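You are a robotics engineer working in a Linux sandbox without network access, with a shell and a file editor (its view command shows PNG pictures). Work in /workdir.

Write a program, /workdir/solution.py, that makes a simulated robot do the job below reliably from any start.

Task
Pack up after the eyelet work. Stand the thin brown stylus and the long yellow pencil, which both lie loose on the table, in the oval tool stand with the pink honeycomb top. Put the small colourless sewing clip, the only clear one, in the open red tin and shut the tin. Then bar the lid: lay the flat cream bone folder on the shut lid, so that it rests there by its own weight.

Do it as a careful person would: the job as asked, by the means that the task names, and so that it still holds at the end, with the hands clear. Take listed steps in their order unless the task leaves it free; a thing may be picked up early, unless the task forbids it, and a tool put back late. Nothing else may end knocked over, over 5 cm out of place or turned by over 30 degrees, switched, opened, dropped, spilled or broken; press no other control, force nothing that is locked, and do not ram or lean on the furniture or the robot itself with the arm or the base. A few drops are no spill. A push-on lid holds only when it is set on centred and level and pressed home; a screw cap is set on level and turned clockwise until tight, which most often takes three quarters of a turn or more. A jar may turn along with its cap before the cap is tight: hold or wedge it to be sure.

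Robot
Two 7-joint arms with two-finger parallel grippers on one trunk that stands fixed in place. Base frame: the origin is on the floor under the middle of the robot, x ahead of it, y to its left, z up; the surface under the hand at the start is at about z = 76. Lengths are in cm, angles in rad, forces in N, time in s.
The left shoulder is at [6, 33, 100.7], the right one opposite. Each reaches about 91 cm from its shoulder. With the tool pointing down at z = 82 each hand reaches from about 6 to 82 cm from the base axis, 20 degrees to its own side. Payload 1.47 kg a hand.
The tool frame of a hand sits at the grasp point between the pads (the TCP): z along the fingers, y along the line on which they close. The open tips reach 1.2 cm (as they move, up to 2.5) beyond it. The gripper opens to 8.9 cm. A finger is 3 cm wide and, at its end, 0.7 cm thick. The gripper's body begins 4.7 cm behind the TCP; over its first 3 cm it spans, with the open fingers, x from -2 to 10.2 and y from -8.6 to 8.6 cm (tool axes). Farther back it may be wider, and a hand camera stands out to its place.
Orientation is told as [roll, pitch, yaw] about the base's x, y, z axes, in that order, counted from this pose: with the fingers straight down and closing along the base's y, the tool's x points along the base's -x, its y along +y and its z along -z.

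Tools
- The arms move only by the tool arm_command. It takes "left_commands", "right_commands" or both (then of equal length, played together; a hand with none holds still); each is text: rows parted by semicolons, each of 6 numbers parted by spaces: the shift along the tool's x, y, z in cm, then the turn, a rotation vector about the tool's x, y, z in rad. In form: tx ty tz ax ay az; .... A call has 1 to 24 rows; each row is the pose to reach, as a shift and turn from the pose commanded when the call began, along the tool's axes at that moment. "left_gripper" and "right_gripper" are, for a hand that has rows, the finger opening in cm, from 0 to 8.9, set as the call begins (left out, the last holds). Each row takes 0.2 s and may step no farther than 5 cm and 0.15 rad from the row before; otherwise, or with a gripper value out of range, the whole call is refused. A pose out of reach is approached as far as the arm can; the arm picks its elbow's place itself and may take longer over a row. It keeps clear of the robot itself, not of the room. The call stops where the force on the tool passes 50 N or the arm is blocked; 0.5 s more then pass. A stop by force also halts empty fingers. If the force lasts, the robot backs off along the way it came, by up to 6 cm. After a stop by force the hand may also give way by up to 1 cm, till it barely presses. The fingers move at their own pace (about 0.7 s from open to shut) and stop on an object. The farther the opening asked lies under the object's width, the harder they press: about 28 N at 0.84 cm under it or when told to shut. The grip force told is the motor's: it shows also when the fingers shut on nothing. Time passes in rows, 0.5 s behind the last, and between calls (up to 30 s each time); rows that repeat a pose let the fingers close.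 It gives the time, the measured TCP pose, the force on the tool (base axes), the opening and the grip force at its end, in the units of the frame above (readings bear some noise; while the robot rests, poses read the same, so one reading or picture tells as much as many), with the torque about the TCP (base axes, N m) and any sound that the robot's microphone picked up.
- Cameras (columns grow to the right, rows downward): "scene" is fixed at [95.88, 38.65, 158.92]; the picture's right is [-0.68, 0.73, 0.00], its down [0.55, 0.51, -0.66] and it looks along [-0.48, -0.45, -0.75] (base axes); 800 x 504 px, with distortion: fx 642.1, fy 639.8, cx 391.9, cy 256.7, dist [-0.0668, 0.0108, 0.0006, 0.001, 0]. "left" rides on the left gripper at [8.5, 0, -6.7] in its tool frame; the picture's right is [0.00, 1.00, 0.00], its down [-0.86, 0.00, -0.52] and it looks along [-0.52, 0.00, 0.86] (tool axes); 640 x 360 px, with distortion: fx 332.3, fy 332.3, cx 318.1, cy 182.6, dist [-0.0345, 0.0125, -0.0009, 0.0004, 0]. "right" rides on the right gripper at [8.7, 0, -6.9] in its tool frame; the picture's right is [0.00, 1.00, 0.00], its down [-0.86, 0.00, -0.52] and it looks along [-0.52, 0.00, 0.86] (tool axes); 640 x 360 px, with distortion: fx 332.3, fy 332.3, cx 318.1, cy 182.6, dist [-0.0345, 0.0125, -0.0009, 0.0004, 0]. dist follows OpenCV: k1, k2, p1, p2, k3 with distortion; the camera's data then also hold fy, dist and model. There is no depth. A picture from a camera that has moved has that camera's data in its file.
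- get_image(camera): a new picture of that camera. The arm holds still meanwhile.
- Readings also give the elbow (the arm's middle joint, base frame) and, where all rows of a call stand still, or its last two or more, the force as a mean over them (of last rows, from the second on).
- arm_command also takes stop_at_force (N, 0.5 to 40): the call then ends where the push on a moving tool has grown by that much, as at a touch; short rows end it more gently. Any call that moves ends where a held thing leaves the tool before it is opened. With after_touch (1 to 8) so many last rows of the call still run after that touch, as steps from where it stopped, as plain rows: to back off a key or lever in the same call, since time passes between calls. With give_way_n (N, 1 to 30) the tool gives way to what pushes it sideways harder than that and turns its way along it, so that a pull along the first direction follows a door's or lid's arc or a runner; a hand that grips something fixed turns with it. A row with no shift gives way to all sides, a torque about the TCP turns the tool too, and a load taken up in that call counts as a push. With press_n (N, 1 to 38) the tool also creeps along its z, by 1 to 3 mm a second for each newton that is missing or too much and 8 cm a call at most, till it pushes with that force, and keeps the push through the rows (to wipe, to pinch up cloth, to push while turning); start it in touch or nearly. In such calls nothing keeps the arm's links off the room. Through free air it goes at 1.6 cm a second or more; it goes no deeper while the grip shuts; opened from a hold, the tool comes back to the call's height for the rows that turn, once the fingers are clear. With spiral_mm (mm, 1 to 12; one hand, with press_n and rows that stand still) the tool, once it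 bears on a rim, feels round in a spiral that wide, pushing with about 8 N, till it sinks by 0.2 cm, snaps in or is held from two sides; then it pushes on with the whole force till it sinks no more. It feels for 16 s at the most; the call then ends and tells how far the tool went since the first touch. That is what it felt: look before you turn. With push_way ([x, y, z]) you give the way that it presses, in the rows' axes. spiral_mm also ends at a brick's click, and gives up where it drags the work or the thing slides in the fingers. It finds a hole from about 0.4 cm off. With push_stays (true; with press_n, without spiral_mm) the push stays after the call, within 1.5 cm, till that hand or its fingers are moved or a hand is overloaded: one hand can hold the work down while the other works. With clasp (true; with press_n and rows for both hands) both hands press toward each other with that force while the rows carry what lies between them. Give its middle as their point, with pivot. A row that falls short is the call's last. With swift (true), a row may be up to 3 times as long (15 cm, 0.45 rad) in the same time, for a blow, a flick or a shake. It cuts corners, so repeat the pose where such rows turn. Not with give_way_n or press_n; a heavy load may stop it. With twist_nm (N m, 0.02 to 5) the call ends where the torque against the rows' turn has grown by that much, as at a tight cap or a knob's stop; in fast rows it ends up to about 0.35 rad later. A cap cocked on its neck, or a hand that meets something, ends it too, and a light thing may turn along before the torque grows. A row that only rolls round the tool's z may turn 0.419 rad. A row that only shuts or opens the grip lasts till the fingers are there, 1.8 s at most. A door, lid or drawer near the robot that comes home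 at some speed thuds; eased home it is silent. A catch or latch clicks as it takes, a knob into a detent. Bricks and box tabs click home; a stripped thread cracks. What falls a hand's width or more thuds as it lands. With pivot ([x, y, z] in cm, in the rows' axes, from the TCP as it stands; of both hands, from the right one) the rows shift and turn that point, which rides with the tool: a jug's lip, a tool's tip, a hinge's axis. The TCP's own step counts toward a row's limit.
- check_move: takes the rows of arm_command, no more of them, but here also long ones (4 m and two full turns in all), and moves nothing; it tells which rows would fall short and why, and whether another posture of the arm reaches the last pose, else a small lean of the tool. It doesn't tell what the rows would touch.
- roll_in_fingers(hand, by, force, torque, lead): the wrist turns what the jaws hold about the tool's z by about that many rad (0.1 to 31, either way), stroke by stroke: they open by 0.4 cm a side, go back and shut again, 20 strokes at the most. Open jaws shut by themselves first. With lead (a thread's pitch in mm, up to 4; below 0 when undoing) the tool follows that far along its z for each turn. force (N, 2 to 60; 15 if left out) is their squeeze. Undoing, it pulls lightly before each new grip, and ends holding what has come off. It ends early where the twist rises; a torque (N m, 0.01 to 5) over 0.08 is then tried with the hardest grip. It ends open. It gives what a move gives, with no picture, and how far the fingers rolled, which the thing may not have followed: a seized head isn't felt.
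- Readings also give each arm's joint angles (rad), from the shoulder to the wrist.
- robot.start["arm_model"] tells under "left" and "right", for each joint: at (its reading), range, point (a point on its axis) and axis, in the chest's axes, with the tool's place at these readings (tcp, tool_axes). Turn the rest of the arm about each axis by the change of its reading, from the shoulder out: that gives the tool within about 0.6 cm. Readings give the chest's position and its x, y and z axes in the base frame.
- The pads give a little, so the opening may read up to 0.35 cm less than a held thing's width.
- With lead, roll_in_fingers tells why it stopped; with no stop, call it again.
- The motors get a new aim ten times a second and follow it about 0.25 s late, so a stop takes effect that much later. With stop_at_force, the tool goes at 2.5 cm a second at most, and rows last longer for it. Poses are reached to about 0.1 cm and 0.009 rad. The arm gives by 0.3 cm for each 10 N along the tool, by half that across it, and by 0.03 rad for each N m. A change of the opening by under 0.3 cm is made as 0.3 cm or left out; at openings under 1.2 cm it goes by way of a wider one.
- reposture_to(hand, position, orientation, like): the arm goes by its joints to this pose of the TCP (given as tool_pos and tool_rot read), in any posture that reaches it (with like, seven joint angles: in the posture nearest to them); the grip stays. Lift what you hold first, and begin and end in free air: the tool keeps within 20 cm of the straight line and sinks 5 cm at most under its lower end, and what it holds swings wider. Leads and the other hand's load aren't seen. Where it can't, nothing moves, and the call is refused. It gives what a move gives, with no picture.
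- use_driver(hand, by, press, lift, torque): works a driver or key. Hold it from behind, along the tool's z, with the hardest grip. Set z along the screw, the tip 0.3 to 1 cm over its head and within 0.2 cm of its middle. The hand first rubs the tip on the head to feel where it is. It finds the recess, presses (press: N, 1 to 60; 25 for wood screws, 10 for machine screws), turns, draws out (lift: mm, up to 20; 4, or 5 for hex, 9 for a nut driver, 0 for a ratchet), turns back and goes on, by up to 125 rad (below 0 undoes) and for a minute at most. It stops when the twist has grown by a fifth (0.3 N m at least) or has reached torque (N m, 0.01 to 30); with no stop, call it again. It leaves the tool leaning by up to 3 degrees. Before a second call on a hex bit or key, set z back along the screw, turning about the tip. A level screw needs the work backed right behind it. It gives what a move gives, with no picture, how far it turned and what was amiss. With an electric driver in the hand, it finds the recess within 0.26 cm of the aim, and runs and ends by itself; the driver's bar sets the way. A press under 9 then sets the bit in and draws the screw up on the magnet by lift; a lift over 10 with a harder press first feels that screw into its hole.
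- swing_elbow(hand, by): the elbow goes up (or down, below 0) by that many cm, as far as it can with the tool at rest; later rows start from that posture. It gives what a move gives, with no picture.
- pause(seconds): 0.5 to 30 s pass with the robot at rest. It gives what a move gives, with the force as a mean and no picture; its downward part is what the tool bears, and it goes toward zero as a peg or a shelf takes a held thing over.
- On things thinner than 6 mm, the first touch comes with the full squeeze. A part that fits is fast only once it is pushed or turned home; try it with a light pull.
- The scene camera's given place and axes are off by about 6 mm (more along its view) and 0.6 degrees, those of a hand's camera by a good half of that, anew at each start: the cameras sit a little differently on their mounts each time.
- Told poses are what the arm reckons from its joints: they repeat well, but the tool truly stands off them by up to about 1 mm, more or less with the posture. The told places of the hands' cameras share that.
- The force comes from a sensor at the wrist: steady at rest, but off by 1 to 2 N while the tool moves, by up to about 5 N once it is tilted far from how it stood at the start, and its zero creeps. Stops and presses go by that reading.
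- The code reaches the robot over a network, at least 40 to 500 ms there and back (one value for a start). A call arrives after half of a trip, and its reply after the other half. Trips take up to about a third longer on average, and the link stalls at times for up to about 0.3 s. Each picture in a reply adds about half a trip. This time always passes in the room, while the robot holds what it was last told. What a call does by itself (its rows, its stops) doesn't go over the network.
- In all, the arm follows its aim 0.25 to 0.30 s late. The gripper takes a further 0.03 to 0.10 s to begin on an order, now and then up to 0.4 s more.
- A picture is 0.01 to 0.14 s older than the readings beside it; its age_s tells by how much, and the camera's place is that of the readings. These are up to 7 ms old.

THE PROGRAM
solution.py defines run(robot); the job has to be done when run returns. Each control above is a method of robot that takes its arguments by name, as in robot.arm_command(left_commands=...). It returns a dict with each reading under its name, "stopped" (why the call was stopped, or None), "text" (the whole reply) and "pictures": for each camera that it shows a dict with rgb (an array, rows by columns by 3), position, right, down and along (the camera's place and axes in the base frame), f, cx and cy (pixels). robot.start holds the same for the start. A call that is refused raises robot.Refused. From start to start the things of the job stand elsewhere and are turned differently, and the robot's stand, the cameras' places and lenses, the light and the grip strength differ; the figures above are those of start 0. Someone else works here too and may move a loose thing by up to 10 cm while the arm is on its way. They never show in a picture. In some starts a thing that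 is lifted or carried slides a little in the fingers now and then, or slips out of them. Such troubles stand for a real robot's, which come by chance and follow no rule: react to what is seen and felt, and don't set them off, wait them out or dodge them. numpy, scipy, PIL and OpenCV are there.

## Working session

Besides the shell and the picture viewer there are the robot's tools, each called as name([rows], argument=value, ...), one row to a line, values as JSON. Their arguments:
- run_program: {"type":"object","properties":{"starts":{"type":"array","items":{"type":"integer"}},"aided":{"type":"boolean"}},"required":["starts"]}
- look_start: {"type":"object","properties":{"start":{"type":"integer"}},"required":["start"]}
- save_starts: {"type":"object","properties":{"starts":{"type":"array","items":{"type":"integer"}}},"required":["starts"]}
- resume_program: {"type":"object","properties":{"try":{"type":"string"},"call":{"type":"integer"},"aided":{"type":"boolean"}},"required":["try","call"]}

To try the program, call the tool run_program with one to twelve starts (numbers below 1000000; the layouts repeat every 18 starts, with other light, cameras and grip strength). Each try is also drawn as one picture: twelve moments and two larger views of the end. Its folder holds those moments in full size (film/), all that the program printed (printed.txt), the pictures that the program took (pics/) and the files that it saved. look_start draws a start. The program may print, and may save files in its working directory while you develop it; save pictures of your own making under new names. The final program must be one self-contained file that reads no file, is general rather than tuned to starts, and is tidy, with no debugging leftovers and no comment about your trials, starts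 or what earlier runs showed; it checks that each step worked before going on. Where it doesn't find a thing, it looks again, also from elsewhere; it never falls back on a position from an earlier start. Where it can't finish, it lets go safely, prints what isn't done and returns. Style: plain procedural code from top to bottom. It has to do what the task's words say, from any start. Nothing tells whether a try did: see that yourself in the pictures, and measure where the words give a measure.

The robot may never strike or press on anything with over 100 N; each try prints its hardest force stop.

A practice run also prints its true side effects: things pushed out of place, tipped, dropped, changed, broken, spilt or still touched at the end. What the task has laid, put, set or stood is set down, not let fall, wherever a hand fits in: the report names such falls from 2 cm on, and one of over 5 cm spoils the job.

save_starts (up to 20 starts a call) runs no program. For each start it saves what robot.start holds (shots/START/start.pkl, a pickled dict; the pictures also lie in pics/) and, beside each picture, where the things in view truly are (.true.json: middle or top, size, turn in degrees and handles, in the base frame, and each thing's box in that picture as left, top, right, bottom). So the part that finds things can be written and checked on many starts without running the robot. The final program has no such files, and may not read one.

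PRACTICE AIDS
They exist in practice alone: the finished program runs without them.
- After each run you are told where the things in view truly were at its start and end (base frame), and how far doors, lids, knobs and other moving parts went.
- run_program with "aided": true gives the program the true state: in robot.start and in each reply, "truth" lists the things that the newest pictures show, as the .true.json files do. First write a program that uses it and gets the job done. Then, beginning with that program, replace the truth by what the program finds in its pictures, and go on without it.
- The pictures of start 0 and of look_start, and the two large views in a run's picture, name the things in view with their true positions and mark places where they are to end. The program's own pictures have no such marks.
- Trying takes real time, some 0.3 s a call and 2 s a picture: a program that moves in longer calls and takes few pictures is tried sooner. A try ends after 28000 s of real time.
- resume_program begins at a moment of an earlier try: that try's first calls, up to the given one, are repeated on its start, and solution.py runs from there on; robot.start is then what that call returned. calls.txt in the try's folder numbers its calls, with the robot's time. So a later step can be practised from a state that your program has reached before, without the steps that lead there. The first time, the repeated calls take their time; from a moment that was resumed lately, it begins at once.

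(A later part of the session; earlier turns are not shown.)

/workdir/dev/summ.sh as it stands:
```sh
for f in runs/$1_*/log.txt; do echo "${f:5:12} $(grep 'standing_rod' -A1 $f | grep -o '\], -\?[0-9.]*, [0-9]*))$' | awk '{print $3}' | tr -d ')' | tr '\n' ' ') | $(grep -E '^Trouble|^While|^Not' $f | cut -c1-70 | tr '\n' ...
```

```bash
cd /workdir; ls; ls runs | tail -30; bash dev/summ.sh 037 | head -150
```

```text
dev
final.py
pics
runs
shots
solution.py
src
src_old31
start0
031_start136
031_start137
032_start125
033_start125
034_start125
035_start125
036_start139
036_start140
036_start141
036_start143
036_start145
036_start146
036_start147
036_start148
036_start149
036_start151
036_start152
036_start154
037_start157
037_start159
037_start162
037_start163
037_start167
037_start168
037_start171
037_start172
037_start173
037_start174
037_start176
037_start178
037_start157 5 3  | Trouble: the fingers have lost the clip; |  ((array([-1.36, -2.4 ,  0.  ]), np.True_), ([62.5, -1.4, 76.4], -87.0, 0))   MOVED eyelet tin [60.0, -0.2, 76.5] -90.0 -> [61.2, -0.4, 76.5] -92.0 0
037_start159 5 3  |  |  ((array([-1.92,  1.28,  2.36]), np.True_), ([53.6, -2.0, 76.4], -136.0, 0)) 
037_start162 4 4  |  |  ((array([-1.84, -2.32,  0.  ]), np.True_), ([57.3, 8.1, 76.4], -90.0, 0)) 
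037_start163 8 4  |  |  ((array([-1.52, -2.24,  0.  ]), np.True_), ([47.1, 13.4, 76.4], -89.0, 0)) 
037_start167 10 5  |  |  ((array([-1.68, -2.16,  0.  ]), np.True_), ([57.1, 18.2, 76.4], -89.0, 0)) 
037_start168 3 5  |  |  ((array([-1.68, -2.32,  0.  ]), np.True_), ([52.2, 8.2, 76.4], -89.0, 0)) 
037_start171 5 3  |  |  ((array([-1.68,  1.28,  0.65]), np.True_), ([43.6, 13.3, 76.4], -52.0, 0)) 
037_start172 4 4  | Trouble: the fingers have lost the folder;Trouble: the fingers have lost the folder; |  ((array([-1.76, -2.08,  0.  ]), np.True_), ([62.0, 13.2, 76.4], -90.0, 0)) 
037_start173 6 4  |  |  ((array([-1.44, -2.4 ,  0.13]), np.True_), ([52.3, 8.5, 76.4], -83.0, 0)) 
037_start174 7 5  |  |  ((array([-1.6 , -1.92,  0.  ]), np.True_), ([62.0, -1.7, 76.4], -89.0, 0)) 
037_start176 4 4  |  |  ((array([-1.76,  1.44,  0.52]), np.True_), ([43.3, -1.8, 76.4], -59.0, 0)) 
037_start178 4 3  | Trouble: the fingers have lost the clip; |  ((array([-1.52, -2.16,  0.  ]), np.True_), ([52.1, 8.5, 76.4], -90.0, 0)) 
```

```bash
cd /workdir; cat src/a_head.py src/b_vision.py
```

```text
"""Pack up after the eyelet work: stylus and pencil into the stand, clip into the tin, lid shut, folder on the lid.

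Lengths are in cm and angles in rad. A thing's place is (x, y, yaw) on the table. A hand's pose is
(x, y, z, spin, lean x, lean y): spin is the side on which its camera stands, lean is the way in
which the fingers point, with the angle from the vertical as its length.
"""
from itertools import product
from types import SimpleNamespace

import cv2
import numpy as np
from scipy import ndimage, optimize
from scipy.spatial.transform import Rotation

# The table and the things
TABLE = 76.0
AREA, CELL = np.array([[20.0, -55.0], [95.0, 55.0]]), 0.5     # the part of the room that is searched and mapped
CLUTTER_TOP = TABLE + 5.0
STAND_TOP, STAND_FLOOR = TABLE + 3.4, TABLE + 0.4
HOLES = [(0.4 + 1.8 * k, 0.3) for k in (-2, -1, 0, 1)]        # the whole diamond holes, in the stand's axes
TIN_RIM, TIN_TOP, HINGE, LID_OPEN = TABLE + 1.0, TABLE + 1.15, 3.7, np.radians(115)
RODS = {"stylus": {"length": 13.0, "cone": 2.27, "width": 0.56, "grip": 8.5, "play": 0.33},   # play: towards a hole's corner
        "pencil": {"length": 15.0, "cone": 1.77, "width": 0.72, "grip": 8.8, "play": 0.17}}
BOXES = {"stylus": [(0, 13.0, 0.56, 0.6)],                    # how far along the thing, length, width, height
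         "pencil": [(0, 15.0, 0.72, 0.7)],
         "clip": [(0, 2.7, 1.0, 0.7)],
         "folder": [(0, 14.5, 1.85, 0.8)],
         "stand": [(0, 10.3, 5.3, 3.4)],
         "open tin": [(0, 7.4, 6.5, 1.0), (4.6, 1.6, 6.5, 4.5), (6.2, 1.6, 6.5, 7.9)],
         "shut tin": [(0, 7.4, 6.5, 1.15)]}

# The robot
SIDE = {"left": 1, "right": -1}
SHOULDER = {hand: np.array([6.0, 33.0 * side, 100.7]) for hand, side in SIDE.items()}
PARKED = {hand: np.array([35.0, 38.0 * side, 100, 0, 0, 0]) for hand, side in SIDE.items()}
CAMERA, VIEW = np.array([8.6, 0.0, -6.8]), np.array([-0.52, 0.0, 0.854])                    # in the tool's axes
PAST_FINGERS = np.array([-0.35, 0.0, 0.937])                  # a line of sight that clears the fingers
FINGER_END, FINGER_HALF, OPEN = 2.52, 1.5, 8.9
FINGER_EDGES = [((1.5, 0.75, -0.5), (1.5, 0.75, 0.8)), ((1.5, 0.6, 0.94), (1.5, 0.3, 0.94)),  # an open finger's outline,
                ((0.9, 0, 0.98), (-0.9, 0, 0.98)), ((-1.42, 0, 0.6), (-1.42, 0, -1.0))]       # with y from its pad
UP = np.array([0, 0, 1.0, 0, 0, 0])
SLANT, TILTS, GAP = np.pi / 4, (0, 0.15, 0.3, 0.45, 0.6), 1.3
SEARCH = [np.array(spot) for spot in ((46.0, 20.0), (44.0, -16.0), (70.0, -6.0), (68.0, 22.0))]
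TRIES = 10

job = SimpleNamespace()


class Trouble(Exception):
    """A step didn't go as it should; it is begun again from a new look."""



# ---------------------------------------------------------------- geometry

def heading(angle):
    return np.array([np.cos(angle), np.sin(angle)])


def unit(vector):
    return vector / np.linalg.norm(vector)


def wrap(angle):
    return (angle + np.pi) % (2 * np.pi) - np.pi


def on_thing(place, along, across, z):
    """Points given in a thing's own axes, in the base frame."""
    along, across, z = np.broadcast_arrays(along, across, z)
    c, s = heading(place[2])
    return np.stack([place[0] + along * c - across * s, place[1] + along * s + across * c, z], -1)


def distance(a, b):
    return np.hypot(*(a[:2] - b[:2]))


def in_thing(place, xy):
    d = np.asarray(xy)[..., :2] - place[:2]
    return d @ heading(place[2]), d @ heading(place[2] + np.pi / 2)


def outline(along, across, length, width, corner):
    """Signed distance from a rounded rectangle, negative inside."""
    u, v = np.abs(along) - length / 2 + corner, np.abs(across) - width / 2 + corner
    return np.hypot(np.maximum(u, 0), np.maximum(v, 0)) + np.minimum(np.maximum(u, v), 0) - corner


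def grid(half_along, half_across, step):
    n, m = round(half_along / step), round(half_across / step)
    return np.meshgrid(np.arange(-n, n + 1) * step, np.arange(-m, m + 1) * step, indexing="ij")


def ramp(value, low, high):
    return np.clip((value - low) / (high - low), 0, 1)


def improve(score, start, steps):
    """Climbs from start to the nearest top of score."""
    start = np.array(start, float)
    simplex = np.vstack([start, start + np.diag(steps)])
    best = optimize.minimize(lambda q: -score(q), start, method="Nelder-Mead",
                             options={"initial_simplex": simplex, "xatol": 2e-3, "fatol": 1e-4, "maxfev": 400})
    return best.x, -best.fun


# ---------------------------------------------------------------- pictures

def project(pic, points):
    """Pixels of points in the base frame; what lies far outside the view lands far outside the picture."""
    d = np.asarray(points, float) - pic["position"]
    depth = np.maximum(d @ pic["along"], 0.1)
    x, y = np.clip(d @ pic["right"] / depth, -2, 2), np.clip(d @ pic["down"] / depth, -2, 2)
    k1, k2, p1, p2, k3 = pic["dist"]
    r = x * x + y * y
    gain = 1 + r * (k1 + r * (k2 + r * k3))
    return np.stack([pic["cx"] + pic["f"] * (x * gain + 2 * p1 * x * y + p2 * (r + 2 * x * x)),
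                     pic["cy"] + pic["fy"] * (y * gain + p1 * (r + 2 * y * y) + 2 * p2 * x * y)], -1)


def at_height(pic, pixel, z):
    """The point at height z that a pixel shows."""
    matrix = np.array([[pic["f"], 0, pic["cx"]], [0, pic["fy"], pic["cy"]], [0, 0, 1]])
    x, y = cv2.undistortPoints(np.array([[pixel]], float), matrix, np.array(pic["dist"], float)).ravel()
    ray = x * pic["right"] + y * pic["down"] + pic["along"]
    return pic["position"] + ray * (z - pic["position"][2]) / ray[2]


def sample(image, pixels):
    return ndimage.map_coordinates(image, [pixels[..., 1], pixels[..., 0]], output=np.float32, order=1)


def log_colours(rgb):
    return np.log(cv2.GaussianBlur(rgb.astype(np.float32), (0, 0), 0.6) + 4)


def prepare(raw, table_colour, offset, tcp, axes, opening):
    """A hand's picture with its camera put right, its colours told against the table's, and its fingers masked."""
    pic = dict(raw, position=raw["position"] + axes @ offset)
    r, g, b = np.moveaxis(log_colours(raw["rgb"]) - table_colour, -1, 0)
    pic.update(light=g, blue=b, red=r - g, yellow=g - b)
    seen = np.ones(g.shape, np.uint8)
    end = np.interp(opening, [3, 5, OPEN], [FINGER_END, 2.3, 1.25]) + 0.2
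    for side in (-1, 1):
        corners = [(x, side * (opening / 2 + y), z) for x in (-1.7, 1.7)
                   for y, z in ((-0.1, end), (1.0, end), (-0.1, end - 5.5), (3.0, end - 5.5))]
        cv2.fillConvexPoly(seen, cv2.convexHull(project(pic, tcp + np.array(corners) @ axes.T).astype(np.int32)), 0)
    pic["seen"] = seen.astype(np.float32)
    return pic


def without(pic, points):
    """The picture with the part that these points of the room span left out."""
    hull = cv2.convexHull(project(pic, points).astype(np.int32))
    return dict(pic, seen=cv2.fillConvexPoly(pic["seen"].copy(), hull, 0))


def camera_offset(shots):
    """How far a hand's camera sits off its told place, from the outline of the open fingers.

    The fingers are dark and stay put, so the brightest of several pictures shows them best.
    """
    raw, tcp, axes, opening = shots[-1]
    bright = np.max([log_colours(shot[0]["rgb"]).mean(2) for shot in shots], 0)
    t = np.linspace(0, 1, 10)[:, None]
    lines = [(np.array(a) + t * np.subtract(b, a) + [0, opening / 2, 0]) * [1, side, 1] for side in (-1, 1) for a, b in FINGER_EDGES]
    points = tcp + np.array(lines) @ axes.T
    way = np.diff(project(raw, points[:, [0, -1]]), axis=1)
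    out = way[..., ::-1] * [1, -1] / np.linalg.norm(way, axis=-1, keepdims=True) * np.repeat([1, -1], len(FINGER_EDGES))[:, None, None]

    def contrast(offset, reach):
        pixels = project(raw, points - axes @ offset)
        return np.tanh((sample(bright, pixels + reach * out) - sample(bright, pixels - reach * out)) / 0.7).mean()

    offset = max(np.stack(np.meshgrid(*[np.arange(-0.9, 1, 0.3)] * 3), -1).reshape(-1, 3), key=lambda o: contrast(o, 6))
    for reach in (6, 3, 1):
        offset, _ = improve(lambda o: contrast(o, reach), offset, [0.03 * reach] * 3)
    return offset


def top_view(pic, z, step, around=None, radius=None):
    """The picture laid out on the level plane at height z: rows run along x, columns along y."""
    low, high = AREA if around is None else (around[:2] - radius, around[:2] + radius)
    x, y = np.meshgrid(np.arange(low[0], high[0], step), np.arange(low[1], high[1], step), indexing="ij")
    pixels = project(pic, np.stack([x, y, np.full_like(x, z)], -1))
    view = {key: sample(pic[key], pixels) for key in ("light", "red", "yellow", "seen")}
    view.update(low=low, step=step, seen=view["seen"] > 0.99)
    return view


def in_view(view, values, points):
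    return sample(values, (points[..., 1::-1] - view["low"][::-1]) / view["step"])


def narrow(view, values, width):
    """By how much the values stand out as something narrower than width."""
    size = int(width / view["step"]) // 2 * 2 + 1
    disc = cv2.getStructuringElement(cv2.MORPH_ELLIPSE, (size, size))
    values = cv2.GaussianBlur(values, (0, 0), 0.6)
    return values - cv2.morphologyEx(np.where(view["seen"], values, np.float32(9)), cv2.MORPH_OPEN, disc)


def bare_table(pic):
    """The cells of the map that the picture shows as bare table."""
    view = top_view(pic, TABLE, CELL / 2)
    light, red, yellow = (cv2.GaussianBlur(view[key], (0, 0), 0.8) for key in ("light", "red", "yellow"))
    even = ndimage.maximum_filter(light, 5) - ndimage.minimum_filter(light, 5) < 0.16
    plain = even & view["seen"] & (np.abs(light) < 0.45) & (np.abs(red) < 0.12) & (np.abs(yellow) < 0.16)
    return ndimage.binary_opening(ndimage.binary_closing(plain), iterations=3)[::2, ::2]


# ---------------------------------------------------------------- what the things look like
# Each look is a list of (clue, zone, weight): the mean of a clue (0 to 1) over a zone in the thing's axes.

def rod_zones(clue, name):
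    body, width = RODS[name]["length"] - RODS[name]["cone"], RODS[name]["width"]
    return [(clue, lambda a, b: outline(a, b, body, width, 0.1) < -0.05, 1),
            (clue, lambda a, b: np.abs(outline(a, b, body, width, 0.1) - 0.55) < 0.25, -1)]


def pencil_look(v):
    return rod_zones(ramp(narrow(v, v["yellow"], 1.8), 0.1, 0.5) * ramp(v["yellow"], 0.35, 0.6), "pencil")


def stylus_look(v):
    brown = ramp(narrow(v, v["red"] + v["yellow"], 1.5), 0.06, 0.24) * ramp(v["light"], 0.15, -0.1)
    return rod_zones(brown * ramp(v["red"], 0.6, 0.45) * ramp(v["yellow"], 0.4, 0.25) * ramp(v["yellow"], -0.08, 0.02), "stylus")


def clip_look(v):
    pale = ramp(narrow(v, v["light"], 2.2), 0.1, 0.35)
    clear = pale * ramp(np.abs(v["red"] + 0.09), 0.2, 0.11) * ramp(np.abs(v["yellow"] + 0.03), 0.16, 0.09)
    return [(clear, lambda a, b: outline(a, b, 2.7, 1.0, 0.1) < 0, 1),
            (pale, lambda a, b: np.abs(outline(a, b, 2.7, 1.0, 0.1) - 0.45) < 0.3, -1.5),
            (ramp(np.abs(v["light"]), 0.4, 0.7), lambda a, b: np.abs(outline(a, b, 2.7, 1.0, 0.1) - 0.9) < 0.6, -0.6)]


def folder_edge(along, across):
    """Signed distance from the folder's outline; its pointed end lies towards +along."""
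    half = 0.9 * np.sqrt(np.clip(1 - (np.maximum(along - 4.6, 0) / 2.75) ** 2, 0, 1))
    return np.maximum(outline(along, across, 14.5, 1.8, 0.6), np.abs(across) - half)


def folder_look(v):
    bright = ramp(v["light"], 0.25, 0.55)
    cream = bright * ramp(v["yellow"], -0.08, -0.02) * ramp(v["yellow"], 0.3, 0.22) * ramp(v["red"], 0.1, 0.02)
    return [(cream, lambda a, b: folder_edge(a, b) < -0.05, 1),
            (bright, lambda a, b: np.abs(folder_edge(a, b) - 0.35) < 0.25, -1)]


def tin_edge(along, across):
    """Signed distance from the tin's rim; its hinge lies towards +along."""
    return outline(along, across, 7.25, 6.35, 0.8)


def open_tin_look(v):
    pale = ramp(v["light"], -0.15, 0.45) * ramp(v["red"], 0.25, 0.05)
    red = ramp(v["red"], 0.4, 0.7)
    return [(pale, lambda a, b: tin_edge(a, b) < -0.3, 0.7),
            (pale, lambda a, b: np.abs(tin_edge(a, b) - 0.6) < 0.35, -0.7),
            (red, lambda a, b: (np.abs(a - 4.4) < 0.5) & (np.abs(b) < 2.3), 0.6),
            (red, lambda a, b: tin_edge(a, b) < -0.3, -1),
            (red, lambda a, b: (np.abs(tin_edge(a, b) - 1.0) < 0.4) & (a < 2), -0.6)]


def shut_tin_look(v):
    red = ramp(v["red"], 0.25, 0.45)
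    return [(red, lambda a, b: np.abs(tin_edge(a, b) + 0.15) < 0.22, 1),
            (red, lambda a, b: np.abs(tin_edge(a, b) + 0.9) < 0.3, -0.7),
            (red, lambda a, b: np.abs(tin_edge(a, b) - 0.6) < 0.3, -0.7)]


def stand_edge(along, across):
    return outline(along, across, 10.3, 5.3, 2.65)


def stand_look(v):
    rosy = ramp(v["red"], 0.08, 0.2)
    pink = rosy * ramp(v["light"], -0.1, 0.2)
    return [(pink, lambda a, b: np.abs(stand_edge(a, b) + 0.33) < 0.25, 1),
            (ramp(v["light"], 0.2, -0.3) * rosy, lambda a, b: stand_edge(a, b) < -0.8, 0.5),
            (pink, lambda a, b: stand_edge(a, b) < -0.8, -0.5),
            (rosy, lambda a, b: np.abs(stand_edge(a, b) - 0.6) < 0.3, -0.7)]


# name: look, height of what is seen, half size, angles to try, least score in a close look, distance for that
LOOKS = {"stylus": (stylus_look, TABLE + 0.3, 6.5, np.arange(0, 180, 3), 0.55, 22),
         "pencil": (pencil_look, TABLE + 0.35, 7.7, np.arange(0, 180, 3), 0.55, 23),
         "clip": (clip_look, TABLE + 0.55, 3.0, np.arange(0, 180, 12), 0.72, 20),
         "folder": (folder_look, TABLE + 0.5, 8.0, np.arange(0, 360, 5), 0.55, 27),
         "open tin": (open_tin_look, TABLE + 0.6, 6.2, np.arange(0, 360, 8), 0.8, 24),
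         "shut tin": (shut_tin_look, TIN_TOP, 5.8, np.arange(0, 180, 6), 0.4, 24),
         "stand": (stand_look, STAND_TOP, 6.3, np.arange(0, 180, 6), 0.7, 24)}


def match(pic, name, around, radius, z=None):
    """The place within radius of around at which the picture looks most like the thing, and the score of that."""
    look, height, half, angles = LOOKS[name][:4]
    z = height if z is None else z
    view = top_view(pic, z, 0.15 if BOXES[name][0][2] < 1.5 else 0.25, around, radius + half)
    parts = [(np.float32(clue * view["seen"]), zone, weight) for clue, zone, weight in look(view)]
    x, y = grid(half, half, view["step"])
    rim = len(x) // 2
    best, place = -9, None
    for yaw in np.radians(angles):
        a, b = in_thing(np.array([0, 0, yaw]), np.stack([x, y], -1))
        total = sum(cv2.filter2D(clue, -1, np.float32(zone(a, b) * weight / zone(a, b).sum())) for clue, zone, weight in parts)
        _, top, _, (column, row) = cv2.minMaxLoc(total[rim:-rim, rim:-rim])
        if top > best:
            best, place = top, np.append(view["low"] + (np.array([row, column]) + rim) * view["step"], yaw)

    view = top_view(pic, z, 0.06, place, half + 2.5)
    a, b = grid(half, half, 0.09)
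    parts = [(cv2.GaussianBlur(np.float32(clue * view["seen"]), (0, 0), 1), a[zone(a, b)], b[zone(a, b)], weight)
             for clue, zone, weight in look(view)]
    return improve(lambda q: sum(weight * in_view(view, clue, on_thing(q, a, b, 0)).mean() for clue, a, b, weight in parts),
                   place, [0.15, 0.15, 0.04])


def rod_point(pic, name, body):
    """From the place of a rod's body: the rod's middle with the yaw towards its point, or None if the ends look alike."""
    length, cone = RODS[name]["length"], RODS[name]["cone"]
    along, across = np.meshgrid((length - cone) / 2 + np.linspace(0.45, cone - 0.1, 14), [-0.7, 0.7, -0.1, 0, 0.1])
    marks = []
    for side in (1, -1):
        pixels = project(pic, on_thing(body, side * along, across, LOOKS[name][1]))
        beside, middle = np.split(sample(pic["light"], pixels), [2])
        stands_out = np.maximum(middle.max(0) - beside.max(0), beside.min(0) - middle.min(0))
        marks.append(np.mean(np.clip(stands_out, 0, 0.4) * sample(pic["seen"], pixels).min(0)))
    yaw = body[2] + np.pi * (marks[1] > marks[0])
    return np.append(body[:2] + heading(yaw) * cone / 2, wrap(yaw)) if abs(marks[0] - marks[1]) > 0.08 else None


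def lattice(along, across):
    """Brightness of the stand's top: a solid rim round a lattice of overlapping rings."""
    u, v = (along - HOLES[0][0] + 0.9) % 1.8 - 0.9, (across - HOLES[0][1] + 0.9) % 1.8 - 0.9
    rib = np.min([np.abs(np.hypot(u - i, v - j) - 1.275) for i, j in ((1.8, 0), (-1.8, 0), (0, 1.8), (0, -1.8))], 0)
    return np.maximum(ramp(rib, 0.15, 0.01), ramp(stand_edge(along, across), -0.72, -0.58))


def fit_lattice(pic, place):
    """The stand's exact place near the given one, by how much the picture shows its top too high, and the fit's score."""
    a, b = grid(5.2, 2.7, 0.07)
    keep = (stand_edge(a, b) < -0.3) & (sample(pic["seen"], project(pic, on_thing(place, a, b, STAND_TOP))) > 0.99)
    if keep.sum() < 2500:
        return place, 0.0, 0.0
    a, b = a[keep], b[keep]
    model = lattice(a, b) - lattice(a, b).mean()
    model /= np.linalg.norm(model)
    image = np.exp(pic["light"])
    sight = (np.append(place[:2], STAND_TOP) - pic["position"]) / (STAND_TOP - pic["position"][2])

    def score(q):
        values = sample(image, project(pic, on_thing(q, a, b, STAND_TOP) + sight * q[3]))
        return values @ model / (np.linalg.norm(values - values.mean()) + 1e-6)

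    shifts = np.stack(grid(0.9, 0.9, 0.15), -1).reshape(-1, 2)
    best, fit = improve(score, max((np.r_[place[:2] + d, place[2], 0] for d in shifts), key=score), [0.08, 0.08, 0.02, 0.15])
    return best[:3], best[3], fit


def fit_rim(pic, place):
    """The open tin's exact place, from the thin bright line of its rim."""
    view = top_view(pic, TIN_RIM, 0.04, place, 6.5)
    line = cv2.GaussianBlur(np.float32(ramp(narrow(view, view["light"], 0.45), 0.03, 0.4) * view["seen"]), (0, 0), 1.5)
    a, b = grid(4, 3.5, 0.04)
    keep = (np.abs(tin_edge(a, b)) < 0.03) & (a < 3.2)

    def score(q):
        return in_view(view, line, on_thing(q, a[keep], b[keep], 0)).mean()

    shifts = np.stack(grid(0.6, 0.6, 0.1), -1).reshape(-1, 2)
    return improve(score, max((place + [dx, dy, turn] for dx, dy in shifts for turn in (-0.06, 0, 0.06)), key=score), [0.05, 0.05, 0.02])


def recognise(pic, name, around, radius, z=None):
    """The thing's exact place, or None if the picture doesn't show it within radius of around."""
    place, score = match(pic, name, around, radius, z)
    if score < LOOKS[name][4]:
        return None
    if name in RODS:
        return rod_point(pic, name, place)
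    if name == "stand":
        place, _, fit = max((fit_lattice(pic, place + [0, 0, turn]) for turn in (0, np.pi)), key=lambda f: f[2])
        return place if fit > 0.55 else None
    if name == "open tin":
        exact, fit = fit_rim(pic, place)
        return exact if fit > 0.25 else place
    return place


def held_rod_end(pic, name, tip, way):
    """The pixel at which the body of a held rod ends, sought along the line on which the rod is thought to lie."""
    points = tip + (np.arange(-2.6, 1.8, 0.02)[:, None] - RODS[name]["cone"]) * way
    profile = np.mean([sample(pic["blue"], project(pic, points + across * pic["right"])) for across in (-0.08, 0, 0.08)], 0)
    steps = ndimage.correlate1d(profile, np.r_[np.full(15, -1 / 15), 0, np.full(15, 1 / 15)], mode="nearest")
    first = np.argmax(steps > max(0.12, 0.35 * steps.max()))
    end = first + np.argmax(steps[first:first + 20])
    return project(pic, points[end]) if steps[end] > 0.12 else None


def standing_rod(pics, name, stand):
    """The foot and the top of the line out of the stand on which two of the pictures show the rod, and the score of that."""
    a, b = grid(4.5, 2.0, 0.4)
    feet = on_thing(stand, a, b, STAND_TOP)[stand_edge(a, b) < -0.6]
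    x, y = grid(0.55, 0.55, 0.025)
    ways = np.stack([x, y, np.ones_like(x)], -1).reshape(-1, 3)
    ways = (ways * RODS[name]["length"] / np.linalg.norm(ways, axis=1, keepdims=True)) - ways * (STAND_TOP - STAND_FLOOR)
    clues = [cv2.GaussianBlur(np.float32(LOOKS[name][0](dict(pic, step=0.085, seen=pic["seen"] > 0))[0][0]), (0, 0), 1) for pic in pics]

    def scores(foot):
        points = foot + np.linspace(0.35, 0.92, 8)[:, None, None] * ways
        return np.sort([sample(clue, project(pic, points)).mean(0) for pic, clue in zip(pics, clues)], 0)[-2]

    table = np.array([scores(foot) for foot in feet])
    foot, way = np.unravel_index(table.argmax(), table.shape)
    return np.array([feet[foot], feet[foot] + ways[way]]), table.max()


def tin_floor(pic, tin):
    """The tin and its surroundings laid out in its own axes: these axes, the brightness, and the distance from the eyelets."""
    a, b = grid(6.0, 5.6, 0.08)
    pixels = project(pic, on_thing(tin, a, b, TABLE + 0.4))
    inside = {"step": 0.08, "seen": (tin_edge(a, b) < -0.2) & (a < 3.2)}
    copper = ramp(narrow(inside, sample(pic["red"] + pic["yellow"], pixels), 1.3), 0.08, 0.3) * inside["seen"]
    disc = np.hypot(*grid(0.48, 0.48, 0.08)) < 0.45
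    blobs = cv2.GaussianBlur(cv2.filter2D(copper, -1, disc / disc.sum()), (0, 0), 1)
    middles = (blobs == ndimage.maximum_filter(blobs, 9)) & (blobs > 0.22)
    return a, b, sample(pic["light"], pixels), ndimage.distance_transform_edt(~middles, 0.08) - 0.4


def clip_shapes():
    """For each yaw to try, the signed distance from the outline of a clip that lies so."""
    points = np.stack(grid(2.0, 2.0, 0.08), -1)
    return [(yaw, outline(*in_thing(np.array([0, 0, yaw]), points), 2.7, 1.0, 0.1)) for yaw in np.arange(0, np.pi, np.pi / 24)]


def free_spot(pic, tin):
    """The place in the tin's own axes at which the clip has the most room; the lid minds it least far from the hinge."""
    a, b, _, from_eyelets = tin_floor(pic, tin)
    room = np.minimum(from_eyelets, -0.1 - tin_edge(a, b))
    best = []
    for yaw, shape in clip_shapes():
        least = cv2.GaussianBlur(cv2.erode(room, np.uint8(shape < 0)), (0, 0), 1) - 0.06 * a
        best.append((least.max(), a.flat[least.argmax()], b.flat[least.argmax()], yaw))
    return np.array(max(best)[1:])


def clip_at_tin(pic, tin):
    """Where in the tin's own axes the clip shows, darker than the tin's floor or paler than the table, and whether it
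    lies clear of the rim and the eyelets; or None."""
    a, b, light, from_eyelets = tin_floor(pic, tin)
    inside, outside = ({"step": 0.08, "seen": (side * tin_edge(a, b) > 0.15) & (a < 3.3)} for side in (-1, 1))
    marks = narrow(inside, -light, 1.7) * inside["seen"] + narrow(outside, light, 1.7) * outside["seen"]
    marks = marks - np.maximum(ndimage.grey_opening(marks, (45, 1)), ndimage.grey_opening(marks, (1, 45)))
    marks = ramp(marks, 0.05, 0.18) * (from_eyelets > 0.15)
    best = []
    for yaw, shape in clip_shapes():
        body, round_it = shape < 0, np.abs(shape - 0.3) < 0.2
        score = cv2.filter2D(marks, -1, body / body.sum() - round_it / round_it.sum()) * (tin_edge(a, b) < 0.8)
        best.append((score.max(), a.flat[score.argmax()], b.flat[score.argmax()], yaw))
    score, *spot = max(best)
    covered = outline(*in_thing(np.array(spot), np.stack([a, b], -1)), 2.7, 1.0, 0.1) < 0
    return (np.array(spot), from_eyelets[covered].min() > -0.15 and tin_edge(a, b)[covered].max() < 0) if score > 0.28 else None
```

```bash
cd /workdir; cat src/c_motion.py
```

```text
# ---------------------------------------------------------------- poses and room

def bearing(hand, point):
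    return np.arctan2(point[1] - SHOULDER[hand][1], point[0] - SHOULDER[hand][0])


def nearer_hand(point):
    return "left" if point[1] > 0 else "right"


def hand_axes(pose):
    c, s = heading(pose[3])
    return Rotation.from_rotvec([pose[5], -pose[4], 0]).as_matrix() @ np.array([[c, s, 0], [s, -c, 0], [0, 0, -1]])


def pose_of(hand):
    """The hand's measured pose; the joints tell how far the wrist is wound."""
    tcp, joints = job.now[hand + "_tool_pos"], job.now[hand + "_joint angles"]
    axes = Rotation.from_euler("xyz", job.now[hand + "_tool_rot"]).as_matrix() * [-1, 1, -1]
    lean = axes[:2, 2] / np.sinc(np.arccos(min(-axes[2, 2], 1)) / np.pi)
    x = Rotation.from_rotvec([-lean[1], lean[0], 0]).apply(axes[:, 0])
    wound = bearing(hand, tcp) + SIDE[hand] * (joints[4] + joints[6])
    return np.r_[tcp, wound + wrap(np.arctan2(x[1], x[0]) - wound), lean]


def in_base(pose, points):
    return pose[:3] + np.asarray(points) @ hand_axes(pose).T


def in_tool(pose, points):
    return (points - pose[:3]) @ hand_axes(pose)


def pose_with(point, carried, turn):
    """The pose with this spin and lean that brings a point carried by the tool to a point of the room."""
    return np.r_[point - in_base(np.r_[0, 0, 0, turn], carried), turn]


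def pinch_pose(hand, place, grip, floor):
    """The pose in which the fingers stand on the floor astride a thing; grip is (how far along it, turn, tilt)."""
    along, turn, tilt = grip
    spot = on_thing(place, along, 0, floor)
    spin = bearing(hand, spot) + wrap(place[2] + turn - bearing(hand, spot))
    spot[:2] -= heading(spin) * np.sign(tilt) * ramp(tilt, SLANT, 0)     # a tilted pad bears a little ahead of its corner
    return pose_with(spot, [-FINGER_HALF * np.sign(tilt), 0, FINGER_END], np.r_[spin, tilt * heading(spin)])


def strain(hand, pose):
    """By how many cm a pose lies outside what the arm does with ease; places at which it has failed count as well."""
    fingers = hand_axes(pose)[:, 2]
    wrist = pose[:3] - 24.7 * fingers - SHOULDER[hand]
    reach = np.hypot(wrist @ fingers, np.linalg.norm(np.cross(wrist, fingers)) - 7.6)
    to_other = distance(pose, PARKED["left" if hand == "right" else "right"])
    beyond = [reach - 62, 22 - reach, 18 - wrist[0], 24 - to_other, 20 * (abs(pose[3] - bearing(hand, pose)) - 2.6)]
    return np.maximum(beyond, 0).sum() + sum(np.exp(-distance(pose, spot) / 4) for spot in job.failed[hand])


def hand_points(opening):
    """Points over the fingers, the gripper's body with its camera, and the wrist, in the tool's axes."""
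    half = opening / 2
    slices = [(FINGER_END, -1.5, 1.5, half + 0.7), (0.8, -1.5, 1.5, half + 1.4), (-1.0, -1.5, 1.5, half + 2.2),
              (-3.0, -1.5, 1.5, half + 3.2), (-4.0, -2, 10.2, half + 4.2), (-8, -4.5, 11, 7), (-14, -6, 7, 6), (-22, -7, 7, 7)]
    return np.array([(x, y, z) for z, back, front, side in slices
                     for x in np.linspace(back, front, int((front - back) / 1.4) + 2)
                     for y in np.linspace(-side, side, int(side / 0.7) + 2)])


def cells(points):
    index = np.clip(np.round((points[..., :2] - AREA[0]) / CELL).astype(int), 0, np.array(job.bare.shape) - 1)
    return index[..., 0], index[..., 1]


def note_bare(bare):
    """Adds to the map of bare table; the rest is clutter, but for what lies before the table's front edge."""
    job.bare |= bare
    before_edge = ~np.maximum.accumulate(job.bare, 0) & job.bare.any(0)
    job.from_clutter = ndimage.distance_transform_edt(job.bare | before_edge, CELL)


def top_at(points, margin, clutter=True, but=()):
    """The height of whatever may be within margin of these points."""
    top = np.where(clutter & (job.from_clutter[cells(points)] < margin), CLUTTER_TOP, TABLE)
    for name, place in job.places.items():
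        a, b = in_thing(place, points)
        for along, length, width, height in BOXES[name] * (name not in but):
            top = np.maximum(top, TABLE + height * (outline(a - along, b, length, width, 0) < margin))
    for foot, end in job.standing.values():
        for point in np.linspace(foot, end, 6):
            top = np.maximum(top, (point[2] + 1.5) * (np.linalg.norm(points[..., :2] - point[:2], axis=-1) < margin + 0.6))
    return top


def lack(pose, points, margin, **what):
    """By how much the hand would have to rise for these points of it to clear everything."""
    points = in_base(pose, points)
    return (top_at(points, margin, **what) - points[:, 2]).max()


def raised(pose, points, margin):
    """The pose, raised if need be so that these points of the hand are well clear of everything."""
    return pose + UP * max(lack(pose, points, margin) + 1.5, 0)


# ---------------------------------------------------------------- moving

def command(hand, rows, opening=None, guard=None):
    """Plays the rows. True if they ended at a touch that was guarded for."""
    order = {hand + "_commands": "; ".join(" ".join(f"{value:.4f}" for value in row) for row in rows),
             hand + "_gripper": opening, "stop_at_force": guard}
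    try:
        reply = job.robot.arm_command(**{key: value for key, value in order.items() if value is not None})
    except job.robot.Refused as refusal:
        raise Trouble(f"a move was refused: {refusal}")
    job.now.update(reply)
    stopped = reply["stopped"] or ""
    if job.load and ("left the tool" in stopped or reply[hand + "_width"] < 0.3):
        name, job.load = job.load.name, None
        job.places[name], job.set_down[name] = np.append(pose_of(hand)[:2], 0), False
        raise Trouble(f"the fingers have lost the {name}")
    if stopped and guard is None:
        raise Trouble(stopped)
    return bool(stopped)


def set_opening(hand, opening):
    command(hand, [np.zeros(6)], opening)


def move(hand, *goals, opening=None, guard=None, step=3.0):
    """Takes the hand straight through the goals. True if a guarded move ended at a touch."""
    path = [pose_of(hand)]
    for goal in goals:
        change = goal - path[-1]
        count = int(max(np.linalg.norm(change[:3]) / step, (abs(change[3]) + np.linalg.norm(change[4:])) / 0.12)) + 1
        path += list(np.linspace(path[-1], goal, count + 1)[1:])
    for first in range(1, len(path), 22):
        here, poses = pose_of(hand), path[first:first + 22]
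        turns = Rotation.from_matrix([hand_axes(here).T @ hand_axes(pose) for pose in poses]).as_rotvec()
        if command(hand, np.hstack([in_tool(here, np.array(poses)[:, :3]), turns]), opening, guard):
            return True
        short = np.abs(pose_of(hand) - poses[-1])
        free = not job.load and pose_of(hand)[2] > CLUTTER_TOP + 8
        if short[:3].max() > (6 if free else 1.2) or short[3:].max() > 0.12:
            job.failed[hand].append(pose_of(hand))
            raise Trouble(f"the {hand} arm fell short")
    return False


def travel(hand, goal, opening=None):
    """Takes the hand to the goal over or round what is in the way; a load is kept low. The other hand makes room first."""
    if job.busy not in (None, hand):
        park(job.busy)
    job.busy = hand
    start = pose_of(hand)
    points = hand_points(max(job.now[hand + "_width"], opening or 0))
    if job.load:
        points = np.vstack([points, job.load.points])
    aside = np.r_[heading(np.arctan2(goal[0] - start[0], start[1] - goal[1])), 0, 0, 0, 0]
    routes = []
    for detour in (0, -5, 5, -9, 9) if job.load else (0,):
        via = (start + goal) / 2 + detour * aside
        poses = np.vstack([np.linspace(start, via, 14), np.linspace(via, goal, 14)])
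        height = max(pose[2] + lack(pose, points, 1.5 if job.load else 8) for pose in poses) + (1.5 if job.load else 2.5)
        routes.append((height + 0.15 * abs(detour) + 4 * strain(hand, via), height, via))
    _, height, via = min(routes, key=lambda route: route[0])
    start_high, via_high, goal_high = (pose + UP * max(height - pose[2], 0) for pose in (start, via, goal))
    if start_high[2] > start[2]:
        move(hand, start_high, step=1.5 if job.load else 3.0)
    move(hand, via_high, goal_high, opening=opening, step=2.5 if job.load else 3.5)
    if goal_high[2] > goal[2] and move(hand, goal, guard=6):
        raise Trouble("the hand met something on its way down")


def park(hand):
    travel(hand, PARKED[hand], OPEN)
    job.busy = None


def lower(hand, pose, beyond, guard):
    """Lowers the hand to the pose and beyond, until it touches; how far above the pose that is."""
    if pose_of(hand)[2] < pose[2] + 1.5 or not move(hand, pose + UP, guard=guard + 2):
        move(hand, pose - UP * beyond, guard=guard, step=0.25)
    return pose_of(hand)[2] - pose[2]


def pinch(hand, name, pose, draw=(0, 0)):
    """Sets the fingers down astride a thing, shuts them on it, lifts it a little and draws it that far aside."""
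    place, (_, length, width, _) = job.places[name], BOXES[name][0]
    travel(hand, pose + UP * 4, width + GAP)
    if lower(hand, pose, 0.7, 2) > 0.3:
        job.failed[hand].append(pose)
        raise Trouble(f"a finger met something beside the {name}")
    here = pose_of(hand)
    points = on_thing(place, np.linspace(-length / 2, length / 2, 12), 0, TABLE + here[2] - pose[2])
    job.load = SimpleNamespace(name=name, place=job.places.pop(name) + np.r_[draw, 0], pose=here + np.r_[draw, 0, 0, 0, 0],
                               points=in_tool(here, points) * [1, 0, 1])
    move(hand, here, here + UP * 0.6, job.load.pose + UP * 1.5, opening=0, step=0.7)
    if abs(job.now[hand + "_width"] - width) > 0.45:
        job.failed[hand].append(pose)
        raise Trouble(f"the fingers didn't get the {name} squarely")


def let_go(hand, place=None, gap=GAP):
    load, job.load = job.load, None
    job.set_down[load.name] = True
    if place is not None:
        job.places[load.name] = place
    set_opening(hand, job.now[hand + "_width"] + gap)


def put_back():
    """Sets down what the hand still holds: where it was taken from or, failing that, right below."""
    hand, load = job.busy, job.load
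    for pose in (load.pose, np.r_[pose_of(hand)[:2], load.pose[2], pose_of(hand)[3:]]) if load else ():
        try:
            if pose is load.pose:
                travel(hand, pose + UP * 3)
            lower(hand, pose, 0.5, 3)
            let_go(hand, load.place + np.append(pose[:2] - load.pose[:2], 0))
        except Trouble as trouble:
            print(f"While putting the {load.name} back: {trouble}")
        if not job.load:
            return


def plan(name, alongs, floor, targets, target_floor, hindrance=lambda pose: 0):
    """The hand, grip and target with which a thing is taken and set down with the least strain and crowding."""
    points = hand_points(BOXES[name][0][2] + GAP)

    def cost(hand, pose):
        crowding = sum(max(lack(pose, points, margin, clutter=False, but=[name]) - 0.05, 0) for margin in (0.2, 1.2))
        return (3 * strain(hand, pose) + strain(hand, pose + UP * 15) + 3 * crowding
                + 0.03 * distance(pose, SHOULDER[hand]) + 0.3 * abs(pose[3] - bearing(hand, pose)))

    takes, options = [], []
    for hand, along, turn, tilt in product(SIDE, alongs, (0, np.pi), TILTS):
        grip = (along, turn, tilt)
        pose = pinch_pose(hand, job.places[name], grip, floor)
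        takes.append((cost(hand, pose) + hindrance(pose) + 0.8 * abs(along) + 3 * tilt, hand, grip, pose[3]))
    for (taking, hand, grip, spin), target in product(sorted(takes)[:40], targets):
        pose = pinch_pose(hand, target, grip, target_floor)
        options.append((taking + cost(hand, pose) + 0.4 * abs(pose[3] - spin), hand, grip, target))
    return min(options, key=lambda option: option[0])[1:]


# ---------------------------------------------------------------- looking

def take_in(hand, raw):
    """Makes a picture ready for use, and learns from it about the camera and the table."""
    pose, opening = pose_of(hand), job.now[hand + "_width"]
    shot = (raw, pose[:3], hand_axes(pose), opening)
    if opening > OPEN - 0.1 and len(job.shots[hand]) < 8:
        job.shots[hand].append(shot)
        job.offset[hand] = camera_offset(job.shots[hand])
    pic = prepare(raw, job.table_colour[hand], job.offset[hand], *shot[1:])
    if not job.load and pic["along"][2] < -0.8:
        note_bare(bare_table(pic))
    return pic


def picture(hand):
    return take_in(hand, job.robot.get_image(camera=hand)["pictures"][hand])


def look(hand, target, nearest, turn=0.0):
    """A picture of a spot of the table, from as near as there is room."""
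    way = bearing(hand, target)
    tilt = np.interp(distance(target, SHOULDER[hand]), [28, 55, 80], [0, 0.45, 0.8])
    for far in np.arange(nearest, 46, 2.0):
        pose = pose_with(np.append(target[:2], TABLE), CAMERA + far * VIEW, np.r_[way + turn, tilt * heading(way)])
        if lack(pose, hand_points(OPEN), 2.5) < -1:
            break
    travel(hand, pose, OPEN)
    return picture(hand)


def side_views(hand, target, ways):
    """For each way, the easiest pose that looks along it and down at the target; the easiest of them come first."""
    leans = np.arange(-0.9, 1, 0.15)
    poses = [pose_with(target, CAMERA + 28 * VIEW, turn)
             for turn in product(bearing(hand, target) + np.arange(-2.4, 2.5, 0.4), leans, leans) if np.hypot(*turn[1:]) < 1.1]
    sights = np.array([hand_axes(pose)[:2] @ VIEW for pose in poses])
    efforts = np.array([3 * strain(hand, pose) + 3 * np.hypot(*pose[4:]) + 0.5 * abs(pose[3] - pose_of(hand)[3]) for pose in poses])
    costs = np.array([efforts + 40 * np.linalg.norm(sights - 0.66 * heading(way), axis=1) for way in ways])
    return [poses[row.argmin()] for row in sorted(costs, key=min)]


def sighting(pic, name, around):
    """Where a picture from afar shows something much like the thing, with the score; or None."""
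    place, score = match(pic, name, around, 22)
    front_edge = AREA[0, 0] + CELL * np.argmax(job.bare.sum(1) > 20)
    inside = np.all((AREA[0] < place[:2]) & (place[:2] < AREA[1] - 5)) and place[0] > front_edge - 4 * (name in RODS)
    return (score, place) if inside and score > 0.6 * LOOKS[name][4] else None


def guesses(name):
    """Places at which the thing may be: where it was last, then whatever new looks turn up, near there and all round."""
    last = [job.places[name]] if name in job.places else []
    yield from last
    for turn in (0, 0.9):
        for spot in last + sorted(SEARCH, key=lambda spot: distance(spot, last[0]) if last else 0):
            seen = sighting(look(nearer_hand(spot), spot, 36, turn), name, spot)
            if seen:
                yield seen[1]


def crosses_stand(name, place):
    """Whether a rod that lay at this place would run into the stand: so looks one that stands in it."""
    line = on_thing(place, np.linspace(-0.5, 0.5, 15) * RODS[name]["length"], 0, TABLE)
    return stand_edge(*in_thing(job.places["stand"], line)).min() < -0.3


def find(name, hand=None):
    """The thing's place from a close look, and that picture."""
    for count, guess in enumerate(guesses(name)):
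        for _ in range(3):
            easy = hand and distance(guess, SHOULDER[hand]) < 78
            pic = look(hand if easy else nearer_hand(guess), guess, LOOKS[name][5], (0, -0.8, 0.8)[count % 3])
            if name == "clip":
                pic = without(pic, on_thing(job.places["open tin"], [-4, -4, 4, 4], [-3.5, 3.5, 3.5, -3.5], TIN_RIM))
            place = recognise(pic, name, guess, 11)
            if place is None or (name in RODS and crosses_stand(name, place)):
                break
            note_place(name, place)
            if distance(place, guess) < 2.5:
                return place, pic
            guess = place
    raise Trouble(f"the {name} wasn't found")


def note_place(name, place):
    """Remembers a thing's place; what stands in the stand goes with it, and the ground under a thing is no clutter."""
    if name == "stand" and job.standing:
        job.standing = {rod: on_thing(place, *in_thing(job.places[name], ends), ends[:, 2]) for rod, ends in job.standing.items()}
    job.places[name] = place
    a, b = in_thing(place, np.moveaxis(np.indices(job.bare.shape), 0, -1) * CELL + AREA[0])
    for along, length, width, height in BOXES[name] * (name != "folder"):
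        note_bare(outline(a - along, b, length, width, 0) < 1.2 + 0.3 * height)


def survey():
    """A first, rough look over the table."""
    pics = [(look(nearer_hand(spot), spot, 38), spot) for spot in SEARCH[:3]]
    for name in ("stand", "open tin", "stylus", "pencil", "clip", "folder"):
        seen = [found for found in (sighting(pic, name, spot) for pic, spot in pics) if found]
        if seen:
            note_place(name, max(seen, key=lambda found: found[0])[1])
```

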